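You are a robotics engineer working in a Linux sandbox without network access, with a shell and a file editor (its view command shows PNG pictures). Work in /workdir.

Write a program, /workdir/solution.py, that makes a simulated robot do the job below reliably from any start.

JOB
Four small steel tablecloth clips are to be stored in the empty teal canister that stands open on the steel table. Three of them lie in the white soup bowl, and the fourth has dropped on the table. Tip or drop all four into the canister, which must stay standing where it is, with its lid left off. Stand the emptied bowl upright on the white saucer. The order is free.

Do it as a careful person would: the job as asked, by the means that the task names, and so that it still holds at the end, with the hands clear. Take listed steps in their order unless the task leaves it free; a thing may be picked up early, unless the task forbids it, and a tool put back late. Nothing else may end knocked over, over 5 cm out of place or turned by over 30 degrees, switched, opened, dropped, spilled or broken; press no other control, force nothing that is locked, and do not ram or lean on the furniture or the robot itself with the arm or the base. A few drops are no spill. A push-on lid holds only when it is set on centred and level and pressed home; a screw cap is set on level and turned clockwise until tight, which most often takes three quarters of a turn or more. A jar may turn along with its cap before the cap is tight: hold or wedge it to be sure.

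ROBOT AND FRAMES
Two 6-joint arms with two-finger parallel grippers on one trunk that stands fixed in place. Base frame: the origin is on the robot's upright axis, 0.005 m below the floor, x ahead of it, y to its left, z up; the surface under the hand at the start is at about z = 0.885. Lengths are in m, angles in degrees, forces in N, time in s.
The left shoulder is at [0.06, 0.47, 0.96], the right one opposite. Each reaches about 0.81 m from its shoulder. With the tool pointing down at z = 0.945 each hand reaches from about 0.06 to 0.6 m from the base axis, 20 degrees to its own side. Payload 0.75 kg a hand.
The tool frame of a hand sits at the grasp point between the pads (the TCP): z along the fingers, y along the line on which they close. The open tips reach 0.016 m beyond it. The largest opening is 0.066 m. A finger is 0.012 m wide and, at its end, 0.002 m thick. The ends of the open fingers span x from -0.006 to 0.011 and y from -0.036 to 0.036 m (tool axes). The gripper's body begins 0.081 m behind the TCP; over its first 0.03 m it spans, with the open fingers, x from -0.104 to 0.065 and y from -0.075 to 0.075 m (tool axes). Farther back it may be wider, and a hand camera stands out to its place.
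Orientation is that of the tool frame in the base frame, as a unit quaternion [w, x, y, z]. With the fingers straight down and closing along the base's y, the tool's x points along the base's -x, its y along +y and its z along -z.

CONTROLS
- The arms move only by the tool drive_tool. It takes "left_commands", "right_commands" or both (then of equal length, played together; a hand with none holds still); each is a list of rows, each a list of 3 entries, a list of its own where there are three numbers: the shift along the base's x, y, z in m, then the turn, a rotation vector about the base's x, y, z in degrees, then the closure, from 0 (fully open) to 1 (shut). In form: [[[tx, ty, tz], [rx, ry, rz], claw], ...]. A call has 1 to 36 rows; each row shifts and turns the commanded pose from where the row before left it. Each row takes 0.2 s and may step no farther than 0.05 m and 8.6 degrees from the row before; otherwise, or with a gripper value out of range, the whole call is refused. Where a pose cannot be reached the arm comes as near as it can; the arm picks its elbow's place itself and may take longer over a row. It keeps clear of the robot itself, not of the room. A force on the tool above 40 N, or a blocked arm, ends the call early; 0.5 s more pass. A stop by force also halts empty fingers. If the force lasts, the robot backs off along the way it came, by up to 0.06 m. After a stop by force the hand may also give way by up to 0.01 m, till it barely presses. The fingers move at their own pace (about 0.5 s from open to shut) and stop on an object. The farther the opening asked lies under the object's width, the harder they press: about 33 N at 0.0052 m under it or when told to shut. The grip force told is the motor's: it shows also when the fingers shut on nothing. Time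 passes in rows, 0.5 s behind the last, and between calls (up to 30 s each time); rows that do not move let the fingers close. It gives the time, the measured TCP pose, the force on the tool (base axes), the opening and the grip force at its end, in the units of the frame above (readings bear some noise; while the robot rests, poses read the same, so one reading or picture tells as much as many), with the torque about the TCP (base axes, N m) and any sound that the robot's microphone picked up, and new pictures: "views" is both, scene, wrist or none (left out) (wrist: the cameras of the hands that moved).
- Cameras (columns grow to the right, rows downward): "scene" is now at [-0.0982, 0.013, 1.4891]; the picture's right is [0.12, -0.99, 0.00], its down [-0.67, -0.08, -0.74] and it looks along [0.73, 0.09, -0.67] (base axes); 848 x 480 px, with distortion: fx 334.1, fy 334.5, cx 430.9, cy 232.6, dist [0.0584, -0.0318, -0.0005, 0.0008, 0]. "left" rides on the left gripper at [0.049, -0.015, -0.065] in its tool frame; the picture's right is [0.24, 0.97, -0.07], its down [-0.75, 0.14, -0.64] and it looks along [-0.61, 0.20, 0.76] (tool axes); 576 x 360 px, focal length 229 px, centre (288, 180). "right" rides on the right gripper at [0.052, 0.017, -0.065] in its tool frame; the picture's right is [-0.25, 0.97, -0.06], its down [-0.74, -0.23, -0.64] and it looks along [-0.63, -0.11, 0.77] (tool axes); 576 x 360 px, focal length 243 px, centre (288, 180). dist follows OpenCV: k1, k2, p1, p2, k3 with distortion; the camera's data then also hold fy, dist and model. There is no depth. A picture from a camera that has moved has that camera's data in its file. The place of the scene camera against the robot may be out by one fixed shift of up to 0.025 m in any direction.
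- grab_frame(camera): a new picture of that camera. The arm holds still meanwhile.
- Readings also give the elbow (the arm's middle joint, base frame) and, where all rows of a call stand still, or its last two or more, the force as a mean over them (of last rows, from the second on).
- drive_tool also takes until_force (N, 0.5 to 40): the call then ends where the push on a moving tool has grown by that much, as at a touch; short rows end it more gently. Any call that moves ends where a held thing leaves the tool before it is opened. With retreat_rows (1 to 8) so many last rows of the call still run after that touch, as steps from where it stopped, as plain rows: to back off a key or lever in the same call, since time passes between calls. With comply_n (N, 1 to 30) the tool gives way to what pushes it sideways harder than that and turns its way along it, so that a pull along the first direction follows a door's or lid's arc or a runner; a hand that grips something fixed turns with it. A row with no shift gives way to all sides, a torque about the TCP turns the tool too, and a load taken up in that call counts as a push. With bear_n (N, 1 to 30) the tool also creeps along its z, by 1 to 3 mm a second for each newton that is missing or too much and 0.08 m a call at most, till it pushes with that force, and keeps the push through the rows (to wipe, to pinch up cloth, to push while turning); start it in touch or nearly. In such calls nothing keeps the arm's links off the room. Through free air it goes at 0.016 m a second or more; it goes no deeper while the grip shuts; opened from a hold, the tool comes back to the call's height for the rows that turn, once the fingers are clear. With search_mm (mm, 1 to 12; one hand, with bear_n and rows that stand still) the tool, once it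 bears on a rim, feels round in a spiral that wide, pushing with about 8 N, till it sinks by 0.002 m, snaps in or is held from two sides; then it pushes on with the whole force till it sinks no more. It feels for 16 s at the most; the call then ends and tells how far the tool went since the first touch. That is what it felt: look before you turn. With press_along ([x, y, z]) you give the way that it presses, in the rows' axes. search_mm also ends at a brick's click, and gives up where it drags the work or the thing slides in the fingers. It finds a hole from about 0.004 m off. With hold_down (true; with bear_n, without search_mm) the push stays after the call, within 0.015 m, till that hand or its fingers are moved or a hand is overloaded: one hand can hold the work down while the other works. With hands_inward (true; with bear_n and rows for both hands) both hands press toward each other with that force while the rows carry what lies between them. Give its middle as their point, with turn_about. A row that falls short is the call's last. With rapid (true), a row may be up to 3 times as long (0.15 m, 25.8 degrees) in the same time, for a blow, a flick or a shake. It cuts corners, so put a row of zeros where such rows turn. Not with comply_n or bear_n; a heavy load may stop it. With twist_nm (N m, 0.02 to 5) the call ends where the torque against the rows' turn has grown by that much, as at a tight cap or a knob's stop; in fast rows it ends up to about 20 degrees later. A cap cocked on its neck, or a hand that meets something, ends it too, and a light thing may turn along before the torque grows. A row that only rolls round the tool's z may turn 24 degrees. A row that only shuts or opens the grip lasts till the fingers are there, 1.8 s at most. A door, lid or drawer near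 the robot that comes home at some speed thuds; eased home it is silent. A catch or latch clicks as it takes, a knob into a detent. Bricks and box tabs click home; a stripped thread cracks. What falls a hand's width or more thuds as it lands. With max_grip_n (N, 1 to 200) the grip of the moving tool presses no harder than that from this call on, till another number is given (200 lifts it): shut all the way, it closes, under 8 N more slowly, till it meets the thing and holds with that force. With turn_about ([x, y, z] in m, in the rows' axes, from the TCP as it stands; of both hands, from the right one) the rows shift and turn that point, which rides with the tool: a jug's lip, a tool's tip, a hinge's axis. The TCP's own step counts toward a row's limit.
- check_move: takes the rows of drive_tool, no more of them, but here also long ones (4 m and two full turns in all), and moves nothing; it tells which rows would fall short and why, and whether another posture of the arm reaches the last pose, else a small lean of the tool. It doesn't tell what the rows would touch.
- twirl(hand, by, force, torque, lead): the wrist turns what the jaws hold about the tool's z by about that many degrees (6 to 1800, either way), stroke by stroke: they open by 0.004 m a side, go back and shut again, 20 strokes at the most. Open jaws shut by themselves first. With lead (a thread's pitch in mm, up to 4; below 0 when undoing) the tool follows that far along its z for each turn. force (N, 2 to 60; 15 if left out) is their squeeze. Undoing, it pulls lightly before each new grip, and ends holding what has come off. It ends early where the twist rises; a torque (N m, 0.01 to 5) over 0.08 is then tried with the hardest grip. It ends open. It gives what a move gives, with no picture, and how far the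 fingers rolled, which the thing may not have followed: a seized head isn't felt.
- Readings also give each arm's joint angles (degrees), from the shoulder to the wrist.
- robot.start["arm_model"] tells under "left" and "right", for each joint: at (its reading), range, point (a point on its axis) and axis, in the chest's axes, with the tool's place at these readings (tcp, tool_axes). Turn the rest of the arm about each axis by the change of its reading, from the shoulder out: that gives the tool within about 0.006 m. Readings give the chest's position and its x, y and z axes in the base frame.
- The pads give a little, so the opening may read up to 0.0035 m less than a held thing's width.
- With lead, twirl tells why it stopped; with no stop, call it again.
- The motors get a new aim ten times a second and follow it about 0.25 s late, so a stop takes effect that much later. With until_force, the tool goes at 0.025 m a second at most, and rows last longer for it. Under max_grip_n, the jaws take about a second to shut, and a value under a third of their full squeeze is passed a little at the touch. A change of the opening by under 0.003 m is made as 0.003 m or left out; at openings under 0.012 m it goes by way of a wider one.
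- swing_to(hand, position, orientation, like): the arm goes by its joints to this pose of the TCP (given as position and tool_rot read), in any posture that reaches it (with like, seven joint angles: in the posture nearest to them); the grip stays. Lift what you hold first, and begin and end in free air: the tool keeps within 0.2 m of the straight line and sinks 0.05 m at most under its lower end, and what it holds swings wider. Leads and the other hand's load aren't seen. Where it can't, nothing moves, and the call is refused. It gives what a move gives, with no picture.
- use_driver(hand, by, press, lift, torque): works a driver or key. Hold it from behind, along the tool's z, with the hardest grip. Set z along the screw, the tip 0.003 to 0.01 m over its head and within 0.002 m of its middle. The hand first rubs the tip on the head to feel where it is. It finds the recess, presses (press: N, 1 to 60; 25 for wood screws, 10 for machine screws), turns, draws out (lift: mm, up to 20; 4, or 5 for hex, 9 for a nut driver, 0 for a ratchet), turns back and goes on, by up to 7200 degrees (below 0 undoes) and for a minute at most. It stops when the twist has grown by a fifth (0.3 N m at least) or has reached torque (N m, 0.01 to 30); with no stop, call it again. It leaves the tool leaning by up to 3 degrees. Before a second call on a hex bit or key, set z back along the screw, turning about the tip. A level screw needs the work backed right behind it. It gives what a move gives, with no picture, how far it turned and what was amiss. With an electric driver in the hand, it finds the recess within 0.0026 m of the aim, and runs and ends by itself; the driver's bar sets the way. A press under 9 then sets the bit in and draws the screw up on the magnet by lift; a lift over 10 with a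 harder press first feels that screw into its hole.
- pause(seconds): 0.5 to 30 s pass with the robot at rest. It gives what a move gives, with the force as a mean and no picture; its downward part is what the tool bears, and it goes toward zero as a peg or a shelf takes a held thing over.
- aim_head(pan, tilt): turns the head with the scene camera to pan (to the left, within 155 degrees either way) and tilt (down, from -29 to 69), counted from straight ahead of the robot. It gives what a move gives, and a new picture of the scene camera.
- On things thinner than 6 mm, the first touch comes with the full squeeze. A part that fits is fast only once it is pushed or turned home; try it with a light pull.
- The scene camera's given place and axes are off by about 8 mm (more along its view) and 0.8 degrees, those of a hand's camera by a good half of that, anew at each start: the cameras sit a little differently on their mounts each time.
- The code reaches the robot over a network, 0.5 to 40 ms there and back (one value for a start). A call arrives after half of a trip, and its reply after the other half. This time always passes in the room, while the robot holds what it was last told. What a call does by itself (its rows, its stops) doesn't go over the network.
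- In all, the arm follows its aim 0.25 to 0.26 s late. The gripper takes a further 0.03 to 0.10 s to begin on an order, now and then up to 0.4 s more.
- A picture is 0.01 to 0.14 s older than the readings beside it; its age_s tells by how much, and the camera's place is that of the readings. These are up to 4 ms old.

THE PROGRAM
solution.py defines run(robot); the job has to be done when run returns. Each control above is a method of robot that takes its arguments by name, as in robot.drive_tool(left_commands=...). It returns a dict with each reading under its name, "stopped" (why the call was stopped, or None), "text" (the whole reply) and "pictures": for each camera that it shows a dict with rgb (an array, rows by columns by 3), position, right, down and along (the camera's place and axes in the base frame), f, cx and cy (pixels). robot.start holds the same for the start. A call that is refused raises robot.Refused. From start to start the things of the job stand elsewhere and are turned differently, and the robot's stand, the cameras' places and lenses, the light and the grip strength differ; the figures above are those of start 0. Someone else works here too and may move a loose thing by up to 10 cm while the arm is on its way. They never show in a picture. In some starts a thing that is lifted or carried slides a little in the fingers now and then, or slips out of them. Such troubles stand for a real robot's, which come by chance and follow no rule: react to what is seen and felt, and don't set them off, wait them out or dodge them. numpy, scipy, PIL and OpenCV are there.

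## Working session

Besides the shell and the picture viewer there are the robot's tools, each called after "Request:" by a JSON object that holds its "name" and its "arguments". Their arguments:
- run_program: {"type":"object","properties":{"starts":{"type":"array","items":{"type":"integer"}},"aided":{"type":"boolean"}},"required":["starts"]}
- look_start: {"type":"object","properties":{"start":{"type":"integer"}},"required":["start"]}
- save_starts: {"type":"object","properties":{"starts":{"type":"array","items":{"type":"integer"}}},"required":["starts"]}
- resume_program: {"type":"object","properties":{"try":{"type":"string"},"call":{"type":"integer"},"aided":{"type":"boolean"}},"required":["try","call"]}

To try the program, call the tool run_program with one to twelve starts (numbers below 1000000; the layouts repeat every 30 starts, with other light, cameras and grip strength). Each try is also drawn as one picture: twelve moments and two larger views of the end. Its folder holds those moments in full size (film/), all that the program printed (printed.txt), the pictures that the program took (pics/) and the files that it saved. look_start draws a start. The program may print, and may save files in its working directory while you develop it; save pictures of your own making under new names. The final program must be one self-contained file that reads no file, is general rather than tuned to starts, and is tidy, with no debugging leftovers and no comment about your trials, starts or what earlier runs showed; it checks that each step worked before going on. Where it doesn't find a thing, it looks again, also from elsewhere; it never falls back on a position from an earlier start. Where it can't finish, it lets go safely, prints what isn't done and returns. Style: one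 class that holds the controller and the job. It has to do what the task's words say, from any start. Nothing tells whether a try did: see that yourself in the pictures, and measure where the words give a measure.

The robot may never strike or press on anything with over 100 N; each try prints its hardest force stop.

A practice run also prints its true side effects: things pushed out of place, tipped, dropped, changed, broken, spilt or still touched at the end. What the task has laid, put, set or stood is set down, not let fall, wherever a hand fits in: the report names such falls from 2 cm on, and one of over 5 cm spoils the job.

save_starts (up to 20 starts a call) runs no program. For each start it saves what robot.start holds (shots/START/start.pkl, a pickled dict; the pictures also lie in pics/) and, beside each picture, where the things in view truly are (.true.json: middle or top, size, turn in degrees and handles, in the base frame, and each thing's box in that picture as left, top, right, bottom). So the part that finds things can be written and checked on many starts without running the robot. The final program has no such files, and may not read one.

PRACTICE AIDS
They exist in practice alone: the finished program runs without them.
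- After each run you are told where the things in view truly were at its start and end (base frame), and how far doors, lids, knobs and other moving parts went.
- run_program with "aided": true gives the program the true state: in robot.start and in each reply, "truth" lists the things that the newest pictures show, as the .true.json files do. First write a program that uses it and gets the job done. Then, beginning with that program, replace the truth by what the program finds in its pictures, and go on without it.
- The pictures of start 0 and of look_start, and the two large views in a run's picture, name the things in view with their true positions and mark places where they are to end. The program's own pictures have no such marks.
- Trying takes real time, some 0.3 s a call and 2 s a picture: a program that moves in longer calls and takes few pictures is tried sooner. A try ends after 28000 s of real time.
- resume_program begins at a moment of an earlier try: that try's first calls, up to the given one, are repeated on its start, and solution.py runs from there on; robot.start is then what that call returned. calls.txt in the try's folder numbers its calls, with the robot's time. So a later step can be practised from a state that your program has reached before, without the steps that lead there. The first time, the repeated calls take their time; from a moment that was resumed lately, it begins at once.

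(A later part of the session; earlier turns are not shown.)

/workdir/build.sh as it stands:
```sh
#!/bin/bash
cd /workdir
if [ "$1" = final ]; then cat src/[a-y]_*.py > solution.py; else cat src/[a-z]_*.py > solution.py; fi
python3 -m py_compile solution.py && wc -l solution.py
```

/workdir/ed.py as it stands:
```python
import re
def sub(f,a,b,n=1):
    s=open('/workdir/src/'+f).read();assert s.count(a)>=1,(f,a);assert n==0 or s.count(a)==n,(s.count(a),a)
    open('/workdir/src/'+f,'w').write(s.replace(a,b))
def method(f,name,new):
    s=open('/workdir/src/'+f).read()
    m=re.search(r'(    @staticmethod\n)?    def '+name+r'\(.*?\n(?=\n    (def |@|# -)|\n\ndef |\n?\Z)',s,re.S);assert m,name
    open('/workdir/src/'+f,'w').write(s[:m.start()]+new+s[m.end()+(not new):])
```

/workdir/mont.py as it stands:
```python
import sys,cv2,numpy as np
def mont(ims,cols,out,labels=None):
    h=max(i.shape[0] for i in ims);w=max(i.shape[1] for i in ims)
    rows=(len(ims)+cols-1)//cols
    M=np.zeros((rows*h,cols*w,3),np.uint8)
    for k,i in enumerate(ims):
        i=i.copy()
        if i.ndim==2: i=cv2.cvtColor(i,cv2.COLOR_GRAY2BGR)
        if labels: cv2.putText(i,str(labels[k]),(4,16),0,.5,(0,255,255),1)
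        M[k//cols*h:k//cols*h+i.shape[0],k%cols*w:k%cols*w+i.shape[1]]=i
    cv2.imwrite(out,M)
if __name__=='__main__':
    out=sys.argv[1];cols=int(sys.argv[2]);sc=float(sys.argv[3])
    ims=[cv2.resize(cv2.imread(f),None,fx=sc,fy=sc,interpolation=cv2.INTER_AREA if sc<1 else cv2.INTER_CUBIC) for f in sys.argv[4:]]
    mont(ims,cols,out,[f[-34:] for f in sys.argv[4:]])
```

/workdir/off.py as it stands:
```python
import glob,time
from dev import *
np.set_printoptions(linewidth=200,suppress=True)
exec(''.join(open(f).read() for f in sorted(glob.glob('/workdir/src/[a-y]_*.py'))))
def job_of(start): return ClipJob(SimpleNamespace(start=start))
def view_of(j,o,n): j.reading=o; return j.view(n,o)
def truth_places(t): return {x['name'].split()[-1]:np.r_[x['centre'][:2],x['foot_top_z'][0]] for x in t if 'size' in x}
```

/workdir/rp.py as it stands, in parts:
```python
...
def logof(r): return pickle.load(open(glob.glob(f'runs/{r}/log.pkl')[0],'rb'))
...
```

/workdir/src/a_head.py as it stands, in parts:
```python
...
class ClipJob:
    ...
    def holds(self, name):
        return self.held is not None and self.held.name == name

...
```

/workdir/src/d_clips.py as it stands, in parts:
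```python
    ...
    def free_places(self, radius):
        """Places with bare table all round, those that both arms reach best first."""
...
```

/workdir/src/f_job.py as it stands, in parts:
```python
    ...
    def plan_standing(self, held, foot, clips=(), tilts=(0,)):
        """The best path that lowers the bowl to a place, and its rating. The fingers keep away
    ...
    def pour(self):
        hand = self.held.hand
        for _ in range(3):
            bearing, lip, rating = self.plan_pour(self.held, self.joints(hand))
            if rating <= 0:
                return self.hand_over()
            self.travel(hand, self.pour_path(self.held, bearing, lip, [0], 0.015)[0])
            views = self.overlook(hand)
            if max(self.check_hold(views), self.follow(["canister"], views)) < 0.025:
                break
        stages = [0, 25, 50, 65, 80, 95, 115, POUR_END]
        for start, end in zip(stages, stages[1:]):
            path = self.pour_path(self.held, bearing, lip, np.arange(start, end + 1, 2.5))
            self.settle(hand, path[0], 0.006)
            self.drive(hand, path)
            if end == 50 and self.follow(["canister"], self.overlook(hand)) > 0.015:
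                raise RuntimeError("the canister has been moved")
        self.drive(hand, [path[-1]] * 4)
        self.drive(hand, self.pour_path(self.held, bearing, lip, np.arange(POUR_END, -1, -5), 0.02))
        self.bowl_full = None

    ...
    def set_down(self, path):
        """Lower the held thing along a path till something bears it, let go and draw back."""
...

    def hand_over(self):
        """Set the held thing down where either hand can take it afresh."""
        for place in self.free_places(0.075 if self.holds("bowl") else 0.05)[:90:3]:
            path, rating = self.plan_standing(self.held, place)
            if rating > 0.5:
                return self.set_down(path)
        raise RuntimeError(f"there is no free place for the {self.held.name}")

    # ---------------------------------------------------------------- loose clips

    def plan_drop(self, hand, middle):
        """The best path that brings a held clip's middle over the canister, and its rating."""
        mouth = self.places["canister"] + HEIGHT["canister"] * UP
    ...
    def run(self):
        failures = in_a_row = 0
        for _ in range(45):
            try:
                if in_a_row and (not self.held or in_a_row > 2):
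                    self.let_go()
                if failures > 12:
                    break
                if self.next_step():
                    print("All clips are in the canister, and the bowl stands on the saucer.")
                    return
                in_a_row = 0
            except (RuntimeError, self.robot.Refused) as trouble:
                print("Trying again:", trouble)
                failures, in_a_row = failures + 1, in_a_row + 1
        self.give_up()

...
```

View /workdir/v/a.png

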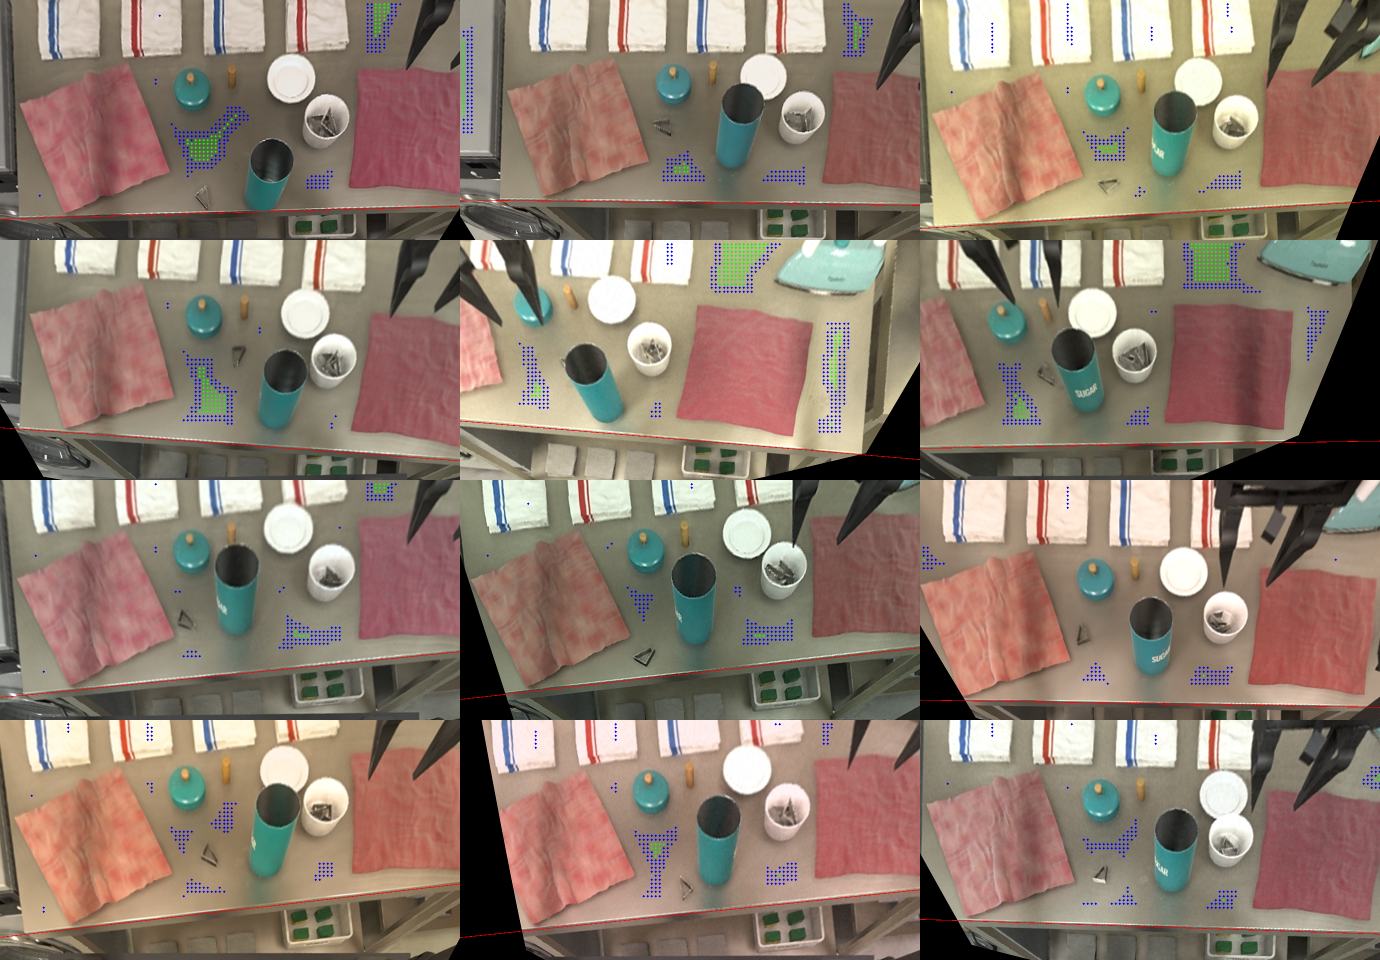

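```bash
cd /workdir && python3 - <<'E'
from ed import *
method('f_job.py','hand_over','''    def hand_over(self):
        """Set the held thing down where either hand can take it afresh."""
        if self.holds("bowl"):
            places = self.free_places(0.075)[:90:3] + [self.places["bowl"]]
        else:
            places = self.free_places(0.05)[:90:3]
        for place in places:
            path, rating = self.plan_standing(self.held, place)
            if rating > 0.3:
                return self.set_down(path)
        raise RuntimeError(f"there is no free place for the {self.held.name}")
''')
sub('f_job.py','except (RuntimeError, self.robot.Refused)','except (RuntimeError, ValueError, self.robot.Refused)',2)
E
./build.sh
```

```text
1386 solution.py
```

Request:
{"name": "run_program", "arguments": {"starts": [1,2,4,10,22,29], "aided": true}}

```text
start 1: the program ran to its end; ended at 345 s after 161 calls; force stops 0; side effects: none; picture: runs/006_start1/film.png
truly, at the start (base frame, m): tablecloth clip middle [0.53, -0.363, 0.913], turned -143.0 degrees; canister middle [0.464, -0.14, 0.955], turned 54.0 degrees; tablecloth clip middle [0.552, -0.334, 0.908], turned -58.0 degrees; tablecloth clip middle [0.517, -0.323, 0.902], turned 76.0 degrees; tablecloth clip middle [0.536, 0.082, 0.894], turned 95.0 degrees; soup bowl middle [0.526, -0.334, 0.916], turned -92.0 degrees; saucer middle [0.684, -0.236, 0.895], turned -8.0 degrees; stained napkin middle [0.549, 0.345, 0.888], its own corners [[0.326, 0.453, 0.888], [0.435, 0.124, 0.888], [0.772, 0.234, 0.888], [0.662, 0.569, 0.889]], 99% lying open
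truly, at the end (base frame, m): canister middle [0.464, -0.141, 0.955], turned 54.0 degrees; soup bowl middle [0.686, -0.237, 0.925], turned -57.0 degrees; saucer middle [0.684, -0.236, 0.895], turned -8.0 degrees; napkin middle [0.523, -0.625, 0.888], its own corners [[0.358, -0.419, 0.889], [0.321, -0.78, 0.888], [0.679, -0.823, 0.888], [0.716, -0.461, 0.889]], 100% lying open; stained napkin middle [0.549, 0.345, 0.888], its own corners [[0.326, 0.453, 0.888], [0.435, 0.124, 0.888], [0.772, 0.234, 0.888], [0.662, 0.569, 0.889]], 99% lying open
truly, parts that move: iron heat dial turns from 0 (shut) to 270 (open) degrees: 0 at the start, 0 to 0 on the way, 0 at the end
All clips are in the canister, and the bowl stands on the saucer.

start 2: the program ran to its end; ended at 294 s after 140 calls; force stops 0; side effects: none; picture: runs/006_start2/film.png
truly, at the start (base frame, m): tablecloth clip middle [0.575, -0.256, 0.919], turned -114.0 degrees; canister middle [0.409, -0.148, 0.95], turned 108.0 degrees; tablecloth clip middle [0.554, -0.259, 0.91], turned -59.0 degrees; tablecloth clip middle [0.563, -0.279, 0.897], turned -156.0 degrees; tablecloth clip middle [0.339, 0.108, 0.889], turned 108.0 degrees; soup bowl middle [0.561, -0.267, 0.911], turned -83.0 degrees; saucer middle [0.667, -0.144, 0.89], turned -83.0 degrees; stained napkin middle [0.488, 0.408, 0.884], its own corners [[0.252, 0.484, 0.883], [0.407, 0.173, 0.883], [0.725, 0.33, 0.883], [0.569, 0.646, 0.884]], 99% lying open
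truly, at the end (base frame, m): canister middle [0.409, -0.148, 0.95], turned 108.0 degrees; soup bowl middle [0.67, -0.144, 0.92], turned -117.0 degrees; saucer middle [0.667, -0.144, 0.89], turned -83.0 degrees; stained napkin middle [0.488, 0.408, 0.884], its own corners [[0.252, 0.484, 0.883], [0.407, 0.173, 0.883], [0.725, 0.33, 0.883], [0.569, 0.646, 0.884]], 99% lying open; napkin middle [0.599, -0.555, 0.883], its own corners [[0.407, -0.375, 0.885], [0.422, -0.738, 0.883], [0.782, -0.73, 0.883], [0.767, -0.367, 0.884]], 100% lying open
All clips are in the canister, and the bowl stands on the saucer.

start 4: the program ran to its end; ended at 284 s after 135 calls; force stops 0; side effects: none; picture: runs/006_start4/film.png
truly, at the start (base frame, m): tablecloth clip middle [0.459, -0.136, 0.905], turned -145.0 degrees; canister middle [0.33, 0.112, 0.948], turned 162.0 degrees; tablecloth clip middle [0.478, -0.106, 0.897], turned -63.0 degrees; tablecloth clip middle [0.449, -0.107, 0.895], turned -176.0 degrees; tablecloth clip middle [0.452, 0.206, 0.887], turned 75.0 degrees; soup bowl middle [0.456, -0.107, 0.909], turned -93.0 degrees; saucer middle [0.508, 0.072, 0.888], turned 9.0 degrees; napkin middle [0.448, -0.397, 0.881], its own corners [[0.287, -0.188, 0.882], [0.243, -0.549, 0.881], [0.6, -0.599, 0.881], [0.644, -0.238, 0.882]], 100% lying open; stained napkin middle [0.492, 0.571, 0.881], its own corners [[0.271, 0.684, 0.881], [0.374, 0.353, 0.881], [0.713, 0.456, 0.881], [0.609, 0.794, 0.882]], 99% lying open
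truly, at the end (base frame, m): canister middle [0.33, 0.111, 0.948], turned 162.0 degrees; tablecloth clip middle [0.332, 0.114, 0.917], turned 87.0 degrees; soup bowl middle [0.511, 0.068, 0.918], turned -135.0 degrees; saucer middle [0.508, 0.072, 0.888], turned 9.0 degrees; napkin middle [0.448, -0.397, 0.881], its own corners [[0.287, -0.188, 0.882], [0.243, -0.549, 0.881], [0.6, -0.599, 0.881], [0.644, -0.238, 0.882]], 100% lying open; stained napkin middle [0.492, 0.571, 0.881], its own corners [[0.271, 0.684, 0.881], [0.374, 0.353, 0.881], [0.713, 0.456, 0.881], [0.609, 0.794, 0.882]], 99% lying open
All clips are in the canister, and the bowl stands on the saucer.

start 10: the program ran to its end; ended at 310 s after 151 calls; force stops 0; side effects: none; picture: runs/006_start10/film.png
truly, at the start (base frame, m): tablecloth clip middle [0.514, -0.198, 0.906], turned 168.0 degrees; canister middle [0.378, 0.102, 0.956], turned -85.0 degrees; tablecloth clip middle [0.502, -0.165, 0.915], turned -52.0 degrees; tablecloth clip middle [0.516, -0.165, 0.903], turned 20.0 degrees; tablecloth clip middle [0.494, 0.111, 0.895], turned 97.0 degrees; soup bowl middle [0.511, -0.176, 0.917], turned -87.0 degrees; saucer middle [0.659, -0.134, 0.896], turned 178.0 degrees; stained napkin middle [0.475, 0.502, 0.889], its own corners [[0.243, 0.591, 0.889], [0.381, 0.272, 0.889], [0.707, 0.411, 0.889], [0.568, 0.736, 0.89]], 99% lying open
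truly, at the end (base frame, m): canister middle [0.377, 0.103, 0.956], turned -85.0 degrees; soup bowl middle [0.661, -0.14, 0.926], turned 172.0 degrees; saucer middle [0.659, -0.134, 0.896], turned 178.0 degrees; stained napkin middle [0.475, 0.502, 0.889], its own corners [[0.243, 0.591, 0.889], [0.381, 0.272, 0.889], [0.707, 0.411, 0.889], [0.568, 0.736, 0.89]], 99% lying open; napkin middle [0.533, -0.466, 0.889], its own corners [[0.351, -0.275, 0.89], [0.346, -0.638, 0.889], [0.706, -0.65, 0.889], [0.712, -0.286, 0.889]], 100% lying open
truly, parts that move: iron heat dial turns from 0 (shut) to 270 (open) degrees: 0 at the start, 0 to 0 on the way, 0 at the end
All clips are in the canister, and the bowl stands on the saucer.

start 22: the program ran to its end; ended at 281 s after 134 calls; force stops 0; side effects: none; picture: runs/006_start22/film.png
truly, at the start (base frame, m): tablecloth clip middle [0.542, -0.265, 0.913], turned 89.0 degrees; canister middle [0.435, -0.111, 0.952], turned -179.0 degrees; tablecloth clip middle [0.533, -0.247, 0.924], turned -102.0 degrees; tablecloth clip middle [0.546, -0.269, 0.9], turned -144.0 degrees; tablecloth clip middle [0.444, 0.054, 0.892], turned -119.0 degrees; soup bowl middle [0.546, -0.265, 0.914], turned -83.0 degrees; saucer middle [0.683, -0.162, 0.893], turned 11.0 degrees; stained napkin middle [0.473, 0.41, 0.886], its own corners [[0.237, 0.486, 0.885], [0.392, 0.176, 0.885], [0.71, 0.332, 0.886], [0.554, 0.648, 0.887]], 99% lying open
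truly, at the end (base frame, m): canister middle [0.435, -0.11, 0.952], turned -180.0 degrees; soup bowl middle [0.685, -0.162, 0.923], turned -144.0 degrees; saucer middle [0.683, -0.162, 0.893], turned 11.0 degrees; stained napkin middle [0.473, 0.41, 0.886], its own corners [[0.237, 0.486, 0.885], [0.392, 0.176, 0.885], [0.71, 0.332, 0.886], [0.554, 0.648, 0.887]], 99% lying open; napkin middle [0.584, -0.553, 0.885], its own corners [[0.392, -0.372, 0.887], [0.406, -0.735, 0.886], [0.767, -0.727, 0.886], [0.752, -0.364, 0.886]], 100% lying open
All clips are in the canister, and the bowl stands on the saucer.

start 29: the program ran to its end; ended at 287 s after 139 calls; force stops 0; side effects: none; picture: runs/006_start29/film.png
truly, at the start (base frame, m): tablecloth clip middle [0.521, -0.143, 0.897], turned -148.0 degrees; canister middle [0.376, 0.025, 0.939], turned -55.0 degrees; tablecloth clip middle [0.49, -0.126, 0.894], turned -55.0 degrees; tablecloth clip middle [0.491, -0.126, 0.886], turned 117.0 degrees; tablecloth clip middle [0.498, 0.3, 0.878], turned 18.0 degrees; soup bowl middle [0.5, -0.13, 0.9], turned -85.0 degrees; saucer middle [0.601, 0.04, 0.879], turned -86.0 degrees
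truly, at the end (base frame, m): canister middle [0.376, 0.026, 0.939], turned -56.0 degrees; soup bowl middle [0.596, 0.032, 0.909], turned -171.0 degrees; saucer middle [0.601, 0.04, 0.879], turned -86.0 degrees; stained napkin middle [0.447, 0.547, 0.873], its own corners [[0.214, 0.63, 0.872], [0.359, 0.315, 0.872], [0.681, 0.462, 0.872], [0.535, 0.783, 0.873]], 99% lying open; napkin middle [0.53, -0.419, 0.872], its own corners [[0.343, -0.232, 0.874], [0.347, -0.596, 0.872], [0.707, -0.598, 0.872], [0.703, -0.235, 0.873]], 100% lying open
All clips are in the canister, and the bowl stands on the saucer.
```

```bash
cd /workdir; cat runs/006_start1/trace.txt | cut -c1-190
```

```text
[0] > get_bearings
[1]     drive travel left err [ 0.2 -1.  -2.4] [-0.3  0.2  0.3  0.1  0.1 -0.2] h 0.314 gap 0.066 F 19
[1]    grip ('left', 0.066) 0.066 0.0
[2]     drive travel right err [-0.4  0.6 -1.5] [ 0.  -0.2  0.5  0.2 -0.3 -0.2] h 0.315 gap 0.066 F 16
[2]    grip ('right', 0.066) 0.066 0.1
[6]     drive travel left err [0.1 4.4 3.7] [-0.  -0.7  0.2 -0.1  0.6 -0.3] h 0.301 gap 0.066 F 20
[8]     drive travel left err [ 2.2 -1.3 -2.2] [-0.   0.4  0.1 -0.5 -0.4  1.8] h 0.321 gap 0.066 F 17
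[10]     drive travel left err [-2.  -0.6  2.6] [-0.2 -0.5  0.1  0.4 -0.2 -0.6] h 0.210 gap 0.066 F 27
[12]     drive travel left err [ 1.1 -1.3 -3.8] [-0.5  0.2  0.3  0.6 -0.8 -0.1] h 0.266 gap 0.066 F 16
[14]     drive travel left err [-1.7  1.2  2.7] [-0.1 -0.3 -0.5 -1.1  0.5  0.3] h 0.290 gap 0.066 F 16
[16]     drive travel left err [ 1.2 -0.3  0.9] [ 0.1  0.6 -1.3 -0.   0.5  0.5] h 0.243 gap 0.066 F 35
[19]     drive travel left err [-0.7  0.4  0.9] [ 0.1 -0.1 -0.1  0.   0.1 -0.1] h 0.317 gap 0.066 F 16
[20]     drive travel right err [-1.7 -2.6  3.6] [-0.1 -0.6 -0.1 -0.3 -0.2 -0.2] h 0.364 gap 0.066 F 13
[22]     drive travel right err [ 1.9  2.9 -3.9] [-1.4  0.8 -0.1  0.7 -0.9  1.1] h 0.284 gap 0.066 F 6
[25]     drive travel right err [ 1.1  0.2 -0.4] [-0.3 -0.2  0.5  0.4 -0.6  0.1] h 0.383 gap 0.066 F 31
[27]     drive travel right err [-2.1 -0.3  3.6] [ 0.5 -0.5 -0.2 -0.9  0.3  0.8] h 0.238 gap 0.066 F 13
[29]     drive travel right err [ 1.2  0.4 -4.7] [ 0.5  0.6  0.5 -0.1 -0.5 -1. ] h 0.224 gap 0.066 F 6
[31]     drive travel right err [-3.5 -1.5  1.6] [ 0.  -0.7  0.2  0.9  0.  -0.1] h 0.322 gap 0.066 F 19
[33]     drive travel right err [ 2.8  2.6 -1.2] [ 0.3  0.4 -0.1  0.4 -0.3  0. ] h 0.315 gap 0.066 F 7
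[33]    calibrate {scene:0.9773,left:0.9835,right:0.9467} 1.9s
[34]    follow 0.0011 0.0s
[35]     drive travel right err [ 1.1 -0.9 -0.3] [-0.1  0.   0.  -0.2 -0.3 -0.4] h 0.313 gap 0.066 F 10
[35]    grip ('right', 0.066) 0.066 0.0
[36]     drive travel left err [-0.5 -1.  -0.5] [-0.1 -0.1  0.2 -0.2 -0.   0.2] h 0.313 gap 0.066 F 7
[36]    grip ('left', 0.066) 0.066 0.0
[37]    fit canister [scene] <foot=[0.465, -0.14, 0.888] in_view=104 support=0.9519>
[37]    fit bowl [scene] <foot=[0.526, -0.333, 0.889] in_view=78 support=1.0000>
[37]    fit saucer [scene] <foot=[0.686, -0.237, 0.888] in_view=38 support=1.0000>
[37]    follow 0.0001 0.0s
[38]     drive travel right err [-0.9  0.4  3.3] [ 0.1 -0.4  0.1 -0.2 -0.1  0.6] h 0.185 gap 0.066 F 14
[40]    fit bowl [right,scene] <foot=[0.527, -0.335, 0.887] in_view=103 support=0.8738>
[40]    follow 0.0020 0.0s
[40]    inspect_bowl arr(1292, 3) 0.1s
[40]    grip ('left', 0.066) 0.066 0.1
[41]     drive travel right err [ 0.4 -2.2 -0.4] [-0.1 -0.2  0.2 -0.6 -0.4 -0.3] h 0.313 gap 0.066 F 10
[41]    grip ('right', 0.066) 0.066 0.1
[41] > take_bowl
[41]    plan_bowl [<hand=right foot=[0.02, -0.041, 0.055]>,[arr(3, 6),arr(3, 6),arr(10, 6)]] 0.1s
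[42]     drive travel left err [2.6 0.2 0.9] [ 0.3  0.4 -0.6 -0.1 -0.   0.6] h 0.412 gap 0.066 F 6
[43]    grip ('right', 0.03) 0.0299 0.1
[44]     drive travel right err [-0.7  1.4 -1. ] [ 0.   0.1 -0.1  0.6  0.1 -0.7] h 0.110 gap 0.0299 F 7
[46]    fit bowl [scene,left] <foot=[0.527, -0.334, 0.888] in_view=67 support=0.9851>
[46]    fit canister [scene,left] <foot=[0.466, -0.14, 0.888] in_view=208 support=0.9183>
[46]    follow 0.0012 0.0s
[47]     drive glide right err [ 1.1  1.9 -0.2] [ 0.2  0.4 -0.4 -0.2  0.2  0.6] h 0.080 gap 0.0299 F 7
[48]     drive glide right err [-0.5 -1.4  0.3] [ 0.  -0.2  0.3 -0.6 -0.1  0.9] h 0.044 gap 0.0299 F 8
[49]    grip ('right', 0) 0.0062 33.1
[50]     drive glide right err [-1.1 -1.2  0.8] [-0.2 -0.3  0.3  0.3  0.  -1.1] h 0.070 gap 0.0062 F 13
[51]     drive glide right err [-3.2  2.4 -2.1] [ 0.5 -0.1  0.4  0.   0.1  0.3] h 0.117 gap 0.0062 F 12
[51] > pour
[52]     drive travel right err [ 0.2 -4.1  9.4] [-0.3 -0.9 -0.2  0.1  0.4  0.2] h 0.224 gap 0.0062 F 29
[54]    fit bowl [scene,left] <foot=[0.41, -0.074, 1.066] in_view=70 support=0.8286>
[54]    check_hold 0.0059 0.1s
[54]    fit canister [scene,left] <foot=[0.465, -0.14, 0.888] in_view=135 support=0.9556>
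[54]    follow 0.0003 0.0s
[55]     drive settle right err [1.6 0.3 0.8] [-0.2 -0.1  0.1  0.  -0.5  0.1] h 0.201 gap 0.0062 F 7
[56]     drive pour right err [ 2.3  1.5 -7.7] [-0.1  0.9 -0.  -0.1 -0.  -1.1] h 0.227 gap 0.0062 F 24
[57]     drive settle right err [ 0.2  0.3 -3.1] [-0.1  0.1  0.5  0.2 -0.3  0.2] h 0.232 gap 0.0062 F 14
[58]     drive pour right err [-0.8 -0.4  3.6] [ 0.2 -0.5 -0.  -0.6 -0.2  0.2] h 0.260 gap 0.0062 F 27
[60]    fit canister [scene,left] <foot=[0.466, -0.14, 0.888] in_view=143 support=0.9441>
[60]    follow 0.0001 0.0s
[61]     drive pour right err [-1.5 -2.1  5.1] [-0.1 -0.5 -0.2 -0.2  0.4 -0.6] h 0.267 gap 0.0062 F 4
[62]    ! None ['heard: thud']
[62]     drive pour right err [-1.4  1.6 -0.1] [ 0.3 -0.1  0.1 -0.2 -0.2  0.1] h 0.263 gap 0.0062 F 4
[63]    ! None ['heard: thud']
[63]     drive pour right err [-0.4 -0.2 -1.1] [-0.   0.   0.2 -0.   0.1 -0.2] h 0.267 gap 0.0062 F 5
[64]     drive pour right err [0.2 1.2 0.1] [ 0.1  0.5 -1.  -0.3  0.4  0.4] h 0.262 gap 0.0062 F 4
[65]     drive pour right err [ 1.6  0.5 -0.9] [ 0.   0.4 -0.4  0.1 -0.   0.8] h 0.241 gap 0.0062 F 5
[66]     drive pour right err [ 0.5 -0.3 -3.1] [ 0.   0.4  0.3  0.3  0.3 -0.6] h 0.239 gap 0.0062 F 17
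[67]     drive pour right err [-2.4 -1.9  8.3] [-0.  -1.6  1.1  0.5 -1.   1.1] h 0.228 gap 0.0062 F 5
[67] > stand_bowl
[68]     drive travel right err [3.2 1.1 4.1] [ 0.4  0.3 -1.1 -1.4  0.   0.3] h 0.132 gap 0.006 F 8
[70]    fit bowl [scene,left] <foot=[0.66, -0.244, 0.974] in_view=76 support=0.7105>
[70]    check_hold 0.0063 0.2s
[70]    fit saucer [scene,left] <foot=[0.685, -0.236, 0.888] in_view=71 support=1.0000>
[70]    follow 0.0003 0.0s
[71]     drive travel right err [ -1.6   0.1 -11.4] [ 0.2  0.4  1.2 -0.4 -0.6  0.2] h 0.119 gap 0.006 F 22
[72]     drive glide right err [ 0.6  1.6 12.4] [ 0.1 -0.6 -1.1 -0.1  0.7  0.2] h 0.093 gap 0.006 F 30
[73]     drive settle right err [1.1 0.6 0.6] [ 0.   0.  -0.1 -0.1 -0.3  0.2] h 0.081 gap 0.006 F 3
[74]     drive glide right err [ 1.3 -1.8  0.7] [-0.3  0.1 -0.2  0.2  0.1 -0.6] h 0.056 gap 0.006 F 7
[75]     drive glide right err [ 2.8 -0.4  4.9] [-0.1 -0.1 -0.5 -0.3 -0.1  0.3] h 0.054 gap 0.006 F 19
[76]    grip ('right', 0.017) 0.0169 0.1
[77]    grip ('right', 0.027899999999999998) 0.0281 0.0
[78]     drive glide right err [-1.3  1.9 -6.6] [ 0.3  0.6 -0.  -0.1  0.3  0.4] h 0.114 gap 0.0281 F 26
[79]     drive travel left err [-2.3  0.1 -0.3] [-0.  -0.9  0.9  0.  -0.7 -0.6] h 0.313 gap 0.066 F 18
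[79]    grip ('left', 0.066) 0.066 0.1
[80]     drive travel right err [0.1 1.4 4.5] [ 1.   0.  -1.  -1.   0.3  0.3] h 0.318 gap 0.0281 F 16
[81]    grip ('right', 0.066) 0.066 0.0
[82]    fit canister [scene] <foot=[0.465, -0.141, 0.888] in_view=104 support=0.9519>
[82]    fit bowl [scene] <foot=[0.686, -0.237, 0.897] in_view=66 support=0.8788>
[82]    fit saucer [scene] <foot=[0.685, -0.236, 0.888] in_view=18 support=0.8182>
[82]    follow 0.0030 0.0s
[83]     drive travel right err [ 1.3 -0.5  4.7] [ 0.  -0.2 -0.4 -0.4 -0.2  0.3] h 0.144 gap 0.066 F 26
[85]    fit bowl [right,scene] <foot=[0.689, -0.238, 0.895] in_view=89 support=0.8315>
[85]    follow 0.0028 0.0s
[85]    inspect_bowl [] 0.1s
[85]    grip ('left', 0.066) 0.066 0.0
[86]     drive travel right err [-2.4  0.3 -2.6] [ 0.4 -0.9  1.3 -0.5 -0.8  0.2] h 0.311 gap 0.066 F 16
[86]    grip ('right', 0.066) 0.066 0.0
[87]     drive travel left err [-0.1  1.   3.7] [-0.1 -0.4  0.1  0.6 -0.  -0. ] h 0.199 gap 0.066 F 24
[89]     drive travel left err [ 3.5 -1.2 -7.5] [ 0.1  0.9  0.   0.1 -0.3 -0.2] h 0.252 gap 0.066 F 10
[91]     drive travel left err [-1.2  0.   4.3] [-0.3  0.3 -1.2  0.4  1.1 -0.3] h 0.318 gap 0.066 F 10
[92]     drive travel right err [ 1.8 -0.6 -1.5] [ 0.1  0.4 -0.1 -0.2 -0.2 -0. ] h 0.238 gap 0.066 F 14
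[94]     drive travel right err [ 0.3 -0.4  0.1] [-0.1  0.3 -0.4  0.1  0.5 -0.3] h 0.265 gap 0.066 F 19
[96]     drive travel right err [-2.2  0.7  1.3] [-0.1 -0.3 -0.1  0.3  0.3  0.3] h 0.315 gap 0.066 F 10
[96]    clip <foot=[0.546, 0.067, 0.888] face=0.0000 yaw=96.0000 score=0.3979>
[96]    clip <foot=[0.801, -0.078, 0.888] face=0.0000 yaw=279.0000 score=0.2189>
[96]    clip <foot=[0.805, 0.006, 0.888] face=3.0000 yaw=171.0000 score=0.2376>
[96]    clip <foot=[0.807, 0.233, 0.888] face=1.0000 yaw=351.0000 score=0.1500>
[96]    clip <foot=[0.807, 0.082, 0.888] face=0.0000 yaw=348.0000 score=0.2156>
[96]    clip <foot=[0.789, -0.187, 0.888] face=3.0000 yaw=159.0000 score=0.2307>
[96]    clip <foot=[0.778, -0.42, 0.888] face=1.0000 yaw=81.0000 score=0.1582>
[96]    clip <foot=[0.467, -0.197, 0.888] face=3.0000 yaw=348.0000 score=0.2147>
[96]    search_table [<foot=[0.546, 0.067, 0.888] face=0.0000 yaw=96.0000 score=0.3979>,<foot=[0.805, 0.006, 0.888] face=3.0000 yaw=171.0000 score=0.2376>,<foot=[0.789, -0.187, 0.888] face=3
[96] > confirm_clip
[97]     drive travel left err [-1.6  1.8  3.1] [ 0.1 -1.1  1.4 -0.1 -0.8  0.4] h 0.150 gap 0.066 F 26
[99]     drive travel left err [ 3.1 -0.5  1.7] [ 0.1  0.1 -0.4 -0.3 -0.5  0.7] h 0.100 gap 0.066 F 4
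[100]    clip <foot=[0.545, 0.07, 0.888] face=0.0000 yaw=93.0000 score=0.4706>
[100] > take_clip
[100]    plan_pinch [left,arr(3, 6),0.0220] 0.0s
[101]    grip ('left', 0.022) 0.0221 0.0
[102]     drive travel left err [-1.3 -2.9 -0.3] [-0.3 -0.3  0.7  0.1 -0.9  0. ] h 0.086 gap 0.0221 F 6
[104]    fit canister [left,scene] <foot=[0.465, -0.141, 0.888] in_view=104 support=0.9519>
[104]    follow 0.0001 0.0s
[105]     drive glide left err [-1.4  1.9 -3.5] [ 0.1  0.   0.4 -0.2  0.2 -0.3] h 0.037 gap 0.0221 F 30
[106]     drive settle left err [ 2.9 -0.7  4.6] [ 0.   0.  -0.8  0.3  0.   0. ] h 0.045 gap 0.0221 F 10
[107]     drive settle left err [-0.   0.1 -2.6] [ 0.   0.   0.4 -0.1 -0.5  0.1] h 0.038 gap 0.0221 F 11
[108]     drive settle left err [-1.9 -0.1 -1.7] [-0.1  0.   0.1 -0.1  0.3 -0.2] h 0.039 gap 0.0221 F 7
[109]     drive settle left err [-0.1 -1.   0.2] [-0.1  0.  -0.1  0.  -0.1 -0.2] h 0.041 gap 0.0221 F 5
[110]     drive glide left err [-0.5 -1.6  5.8] [-0.1 -0.4 -0.3 -0.2  0.4  0.3] h 0.025 gap 0.0221 F 9
[111]     drive settle left err [0.7 0.3 0.5] [ 0.1  0.  -0.1 -0.2  0.1  0.4] h 0.019 gap 0.0221 F 6
[112]    grip ('left', 0) 0.0023 33.1
[113]     drive glide left err [ -1.5   3.1 -11.9] [ 0.1  0.7  0.5  0.1  0.2 -0.3] h 0.029 gap 0.0008 F 8
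[114]     drive lift left err [ 0.7 -1.5  1.7] [-0.2  0.6 -1.4  0.3  0.7 -0.1] h 0.200 gap 0.0008 F 10
[114] > drop_clip
[116]     drive travel left err [ 0.7  1.5 -2. ] [-0.1 -0.4  1.1  0.9 -0.5 -0.5] h 0.200 gap 0.0008 F 11
[118]    fit canister [scene,left] <foot=[0.466, -0.141, 0.888] in_view=87 support=0.9655>
[118]    follow 0.0003 0.0s
[119]     drive glide left err [ -0.2  -2.7 -12.9] [-0.1  1.3 -0.6 -0.5  0.4  0.4] h 0.150 gap 0.0008 F 39
[120]     drive settle left err [-0.7  0.4  1.8] [-0.1 -0.4  0.5  0.2 -0.4 -0.5] h 0.165 gap 0.0008 F 34
[121]    ! None ['heard: thud']
[121]    grip ('left', 0.022799999999999997) 0.0229 0.1
[122]     drive glide left err [-1.2  0.8 11.7] [-0.1 -0.6 -0.5  0.   0.1 -0.3] h 0.214 gap 0.0229 F 36
[122]    grip ('right', 0.066) 0.066 0.1
[123]     drive travel left err [-1.5 -0.7 -6. ] [ 0.2 -0.5  1.7 -0.5 -0.7 -0.1] h 0.307 gap 0.0229 F 8
[124]    grip ('left', 0.066) 0.0658 0.0
[125]    fit canister [scene] <foot=[0.466, -0.141, 0.888] in_view=104 support=0.9519>
[125]    fit bowl [scene] <foot=[0.686, -0.237, 0.897] in_view=66 support=0.8788>
[125]    fit saucer [scene] <foot=[0.685, -0.236, 0.888] in_view=18 support=0.8182>
[125]    follow 0.0028 0.0s
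[126]     drive travel left err [ 4.3 -1.2  6.4] [ 0.2  0.7 -2.   0.5  0.5 -0.9] h 0.193 gap 0.0658 F 10
[128]     drive travel left err [-2.6  1.3 -1.8] [-0.2 -0.1  0.2  0.1  0.5 -0.5] h 0.191 gap 0.0658 F 19
[130]     drive travel left err [-0.4  1.2 -3.5] [ 0.1 -0.6  1.3  0.2 -1.   0.5] h 0.310 gap 0.0658 F 16
[131]     drive travel right err [ 0.8 -0.7 -2.2] [ 0.   0.3 -0.1 -0.3 -0.  -0.1] h 0.226 gap 0.066 F 17
[133]     drive travel right err [-0.3  0.6 -0.4] [ 0.3 -0.2  0.  -0.5 -0.2  0. ] h 0.329 gap 0.066 F 18
[135]     drive travel right err [ 0.2 -2.   1.1] [-0.5  0.5 -0.8  0.   0.8 -0.6] h 0.315 gap 0.066 F 15
[135]    clip <foot=[0.791, -0.419, 0.888] face=1.0000 yaw=75.0000 score=0.2384>
[135]    clip <foot=[0.807, 0.233, 0.888] face=1.0000 yaw=351.0000 score=0.1508>
[135]    clip <foot=[0.801, -0.08, 0.888] face=0.0000 yaw=282.0000 score=0.2152>
[135]    clip <foot=[0.815, 0.057, 0.888] face=3.0000 yaw=351.0000 score=0.2832>
[135]    clip <foot=[0.81, -0.008, 0.888] face=3.0000 yaw=171.0000 score=0.1911>
[135]    clip <foot=[0.53, -0.108, 0.888] face=3.0000 yaw=240.0000 score=0.1675>
[135]    clip <foot=[0.795, -0.168, 0.888] face=0.0000 yaw=339.0000 score=0.1588>
[135]    clip <foot=[0.796, -0.263, 0.888] face=0.0000 yaw=21.0000 score=0.2230>
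[135]    search_table [<foot=[0.815, 0.057, 0.888] face=3.0000 yaw=351.0000 score=0.2832>,<foot=[0.791, -0.419, 0.888] face=1.0000 yaw=75.0000 score=0.2384>,<foot=[0.796, -0.263, 0.888] face
[135] > confirm_clip
[137]     drive travel left err [ 1.  -1.2  1.6] [-0.1  0.4 -0.8  0.2  0.   0.1] h 0.120 gap 0.0658 F 11
[139]     drive travel left err [-1.2  1.6 -6.7] [ 0.3 -0.6  2.2 -0.8 -1.3  0.6] h 0.099 gap 0.0658 F 8
[140]    grip ('right', 0.066) 0.066 0.1
[141]     drive travel left err [-1.3 -2.  -0.6] [-0.4 -0.3  0.4 -0.1 -0.1 -0.3] h 0.313 gap 0.0658 F 17
[141]    grip ('left', 0.066) 0.0658 0.0
[141] > confirm_clip
[142]     drive travel right err [ 1.3 -1.1  5.5] [-0.  -0.1 -0.8 -0.4  0.1  0.5] h 0.106 gap 0.066 F 31
[144]     drive travel right err [-0.1  4.4 -2.1] [ 0.3  0.3 -0.5  0.5  0.3  0.5] h 0.119 gap 0.066 F 32
[145]    grip ('left', 0.066) 0.0658 0.0
[146]     drive travel right err [-1.8 -0.3 -3.1] [-0.2 -0.7  1.2  0.1 -0.7 -0.7] h 0.310 gap 0.066 F 16
[146]    grip ('right', 0.066) 0.066 0.0
[146] > confirm_clip
[147]     drive travel right err [ 1.2 -0.4  2.7] [-0.2  0.1 -0.6  0.6  0.4 -0.4] h 0.133 gap 0.066 F 22
[149]     drive travel right err [ 0.6 -2.6  0.7] [-0.2  0.1 -0.4 -0.3  0.3 -0.1] h 0.114 gap 0.066 F 31
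[150]    grip ('left', 0.066) 0.0658 0.0
[151]     drive travel right err [-2.3  0.6 -3.1] [ 0.6 -1.   1.5 -0.7 -1.   0.6] h 0.310 gap 0.066 F 10
[151]    grip ('right', 0.066) 0.066 0.1
[151] > confirm_clip
[152]     drive travel right err [2.4 0.8 5.6] [-0.1  0.6 -1.9  0.3  0.6 -0.3] h 0.141 gap 0.066 F 35
[154]    grip ('left', 0.066) 0.0658 0.1
[155]     drive travel right err [-1.2 -1.3 -7. ] [ 0.1 -1.   2.3 -0.6 -1.6 -0.1] h 0.306 gap 0.066 F 10
[155]    grip ('right', 0.066) 0.066 0.0
[155] > confirm_clip
[156]     drive travel left err [0.3 1.1 6.5] [ 0.1 -0.3 -0.4 -0.   0.4 -0.1] h 0.137 gap 0.0658 F 30
[158]     drive travel left err [ 0.9 -0.3 -8.3] [-0.1  0.8 -0.1  1.6  0.2 -1.6] h 0.110 gap 0.0658 F 17
[159]    clip <foot=[0.825, 0.006, 0.888] face=2.0000 yaw=183.0000 score=0.2040>
[160]     drive travel right err [ 1.5 -0.1 -0.7] [ 0.   0.3 -0.2 -0.1  0.   0.2] h 0.313 gap 0.066 F 18
[160]    grip ('right', 0.066) 0.066 0.0
[161]     drive travel left err [-1.2  1.9  0.4] [ 0.7 -0.2  0.1 -0.4  0.1  0.7] h 0.314 gap 0.0658 F 10
[161]    grip ('left', 0.066) 0.0658 0.0
```

View /workdir/runs/006_start1/film.png

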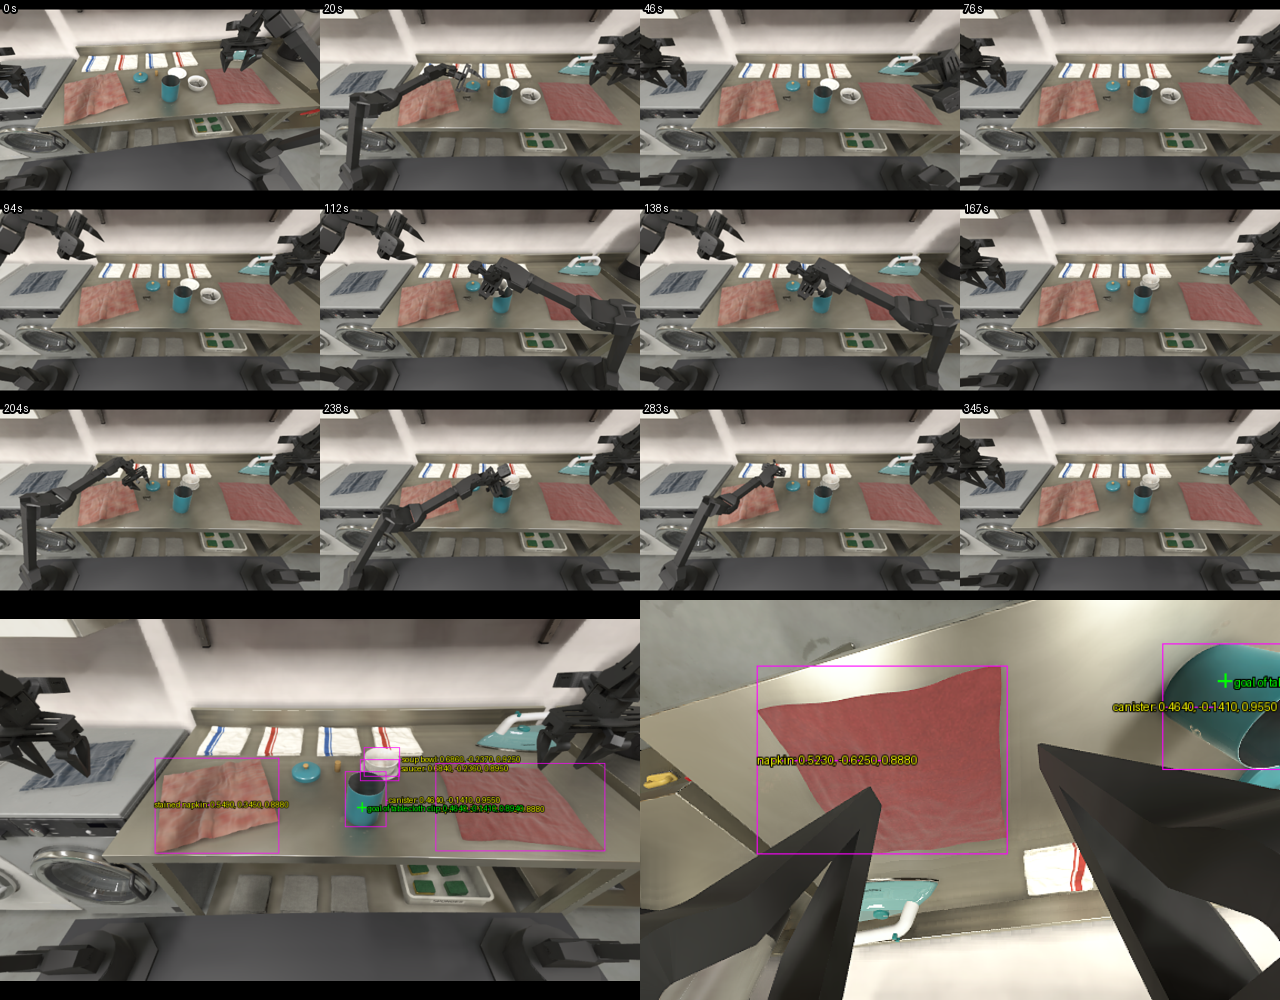

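```bash
cd /workdir && python3 - <<'E'
from rp import *
log=logof('006_start4')
for i in (0,5,54,len(log)-1):
    print(i,log[i].get('call'),[k for k in log[i].keys()][-8:])
    for x in (log[i].get('truth') or [])[:3]: print(x)
E
cat dev.py | head -40
```

```text
0 None ['right_joint angles', 'right_elbow', 'chest position', 'chest axes', 'head pan, tilt', 'truth', 'pictures', 'arm_model']
{'name': 'tablecloth clip', 'centre': [0.459, -0.136, 0.905], 'size': [0.052, 0.041, 0.013], 'yaw': -145.0, 'tilt': 40, 'foot_top_z': [0.879, 0.93]}
{'name': 'canister', 'centre': [0.33, 0.112, 0.948], 'size': [0.106, 0.106, 0.135], 'yaw': 162.0, 'tilt': 0, 'foot_top_z': [0.88, 1.015]}
{'name': 'tablecloth clip', 'centre': [0.478, -0.106, 0.897], 'size': [0.052, 0.041, 0.013], 'yaw': -63.0, 'tilt': 49, 'foot_top_z': [0.869, 0.926]}
5 grab_frame ['text', 'taken', 'truth', 'pictures', 'call', 'args', 'stack', 'state']
{'name': 'tablecloth clip', 'centre': [0.459, -0.136, 0.905], 'size': [0.052, 0.041, 0.013], 'yaw': -145.0, 'tilt': 40, 'foot_top_z': [0.879, 0.93]}
{'name': 'canister', 'centre': [0.33, 0.112, 0.948], 'size': [0.106, 0.106, 0.135], 'yaw': 162.0, 'tilt': 0, 'foot_top_z': [0.88, 1.015]}
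{'name': 'tablecloth clip', 'centre': [0.478, -0.106, 0.897], 'size': [0.052, 0.041, 0.013], 'yaw': -63.0, 'tilt': 49, 'foot_top_z': [0.869, 0.926]}
54 grab_frame ['text', 'taken', 'truth', 'pictures', 'call', 'args', 'stack', 'state']
{'name': 'tablecloth clip', 'centre': [0.378, 0.149, 1.076], 'size': [0.052, 0.041, 0.013], 'yaw': 164.0, 'tilt': 39, 'foot_top_z': [1.05, 1.101]}
{'name': 'canister', 'centre': [0.33, 0.112, 0.948], 'size': [0.106, 0.106, 0.135], 'yaw': 162.0, 'tilt': 0, 'foot_top_z': [0.88, 1.015]}
{'name': 'tablecloth clip', 'centre': [0.414, 0.155, 1.069], 'size': [0.052, 0.041, 0.013], 'yaw': -107.0, 'tilt': 50, 'foot_top_z': [1.04, 1.097]}
135 drive_tool ['chest axes', 'head pan, tilt', 'truth', 'pictures', 'call', 'args', 'stack', 'state']
{'name': 'canister', 'centre': [0.33, 0.111, 0.948], 'size': [0.106, 0.106, 0.135], 'yaw': 162.0, 'tilt': 0, 'foot_top_z': [0.88, 1.015]}
{'name': 'tablecloth clip', 'centre': [0.327, 0.129, 0.891], 'size': [0.052, 0.041, 0.013], 'yaw': 24.0, 'tilt': 180, 'foot_top_z': [0.884, 0.898]}
{'name': 'tablecloth clip', 'centre': [0.332, 0.114, 0.917], 'size': [0.052, 0.041, 0.013], 'yaw': 87.0, 'tilt': 54, 'foot_top_z': [0.892, 0.942]}
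import json,pickle,numpy as np,cv2
from mont import mont
def load(s):
    d=pickle.load(open(f'shots/{s}/start.pkl','rb'))
    t=json.load(open(f'shots/{s}/pics/000_scene.true.json'))['things']
    return d,t
def proj(c,P):
    P=np.asarray(P,float)-c['position']
    z=P@np.array(c['along']);x=P@np.array(c['right'])/z;y=P@np.array(c['down'])/z
    if 'dist' in c:
        k1,k2,p1,p2,k3=c['dist'];r=x*x+y*y;g=1+k1*r+k2*r*r+k3*r**3
        x,y=x*g+2*p1*x*y+p2*(r+2*x*x),y*g+p1*(r+2*y*y)+2*p2*x*y
    return np.stack([c['cx']+c['f']*x,c['cy']+c.get('fy',c['f'])*y],-1)
def circ(x,y,z,r,n=60):
    a=np.linspace(0,2*np.pi,n,endpoint=False)
    return np.stack([x+r*np.cos(a),y+r*np.sin(a),np.full(n,z)],1)
def overlay(c,t,k=1):
    im=cv2.resize(c['rgb'][...,::-1].copy(),None,fx=k,fy=k,interpolation=cv2.INTER_CUBIC)
    for x in t:
        if x['name'] in('canister','soup bowl','saucer'):
            zs=x['foot_top_z'] if x['name']=='canister' else x['foot_top_z'][1:]
            for z in zs:
                for p in proj(c,circ(*x['centre'][:2],z,x['size'][1]/2)):
                    if abs(p).max()<3000: cv2.circle(im,(int((p[0]+.5)*k),int((p[1]+.5)*k)),1,(0,0,255),-1)
        elif 'clip' in x['name']:
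            p=proj(c,x['centre'])
            if abs(p).max()<3000: cv2.circle(im,(int((p[0]+.5)*k),int((p[1]+.5)*k)),2,(0,255,0),-1)
    return im
```

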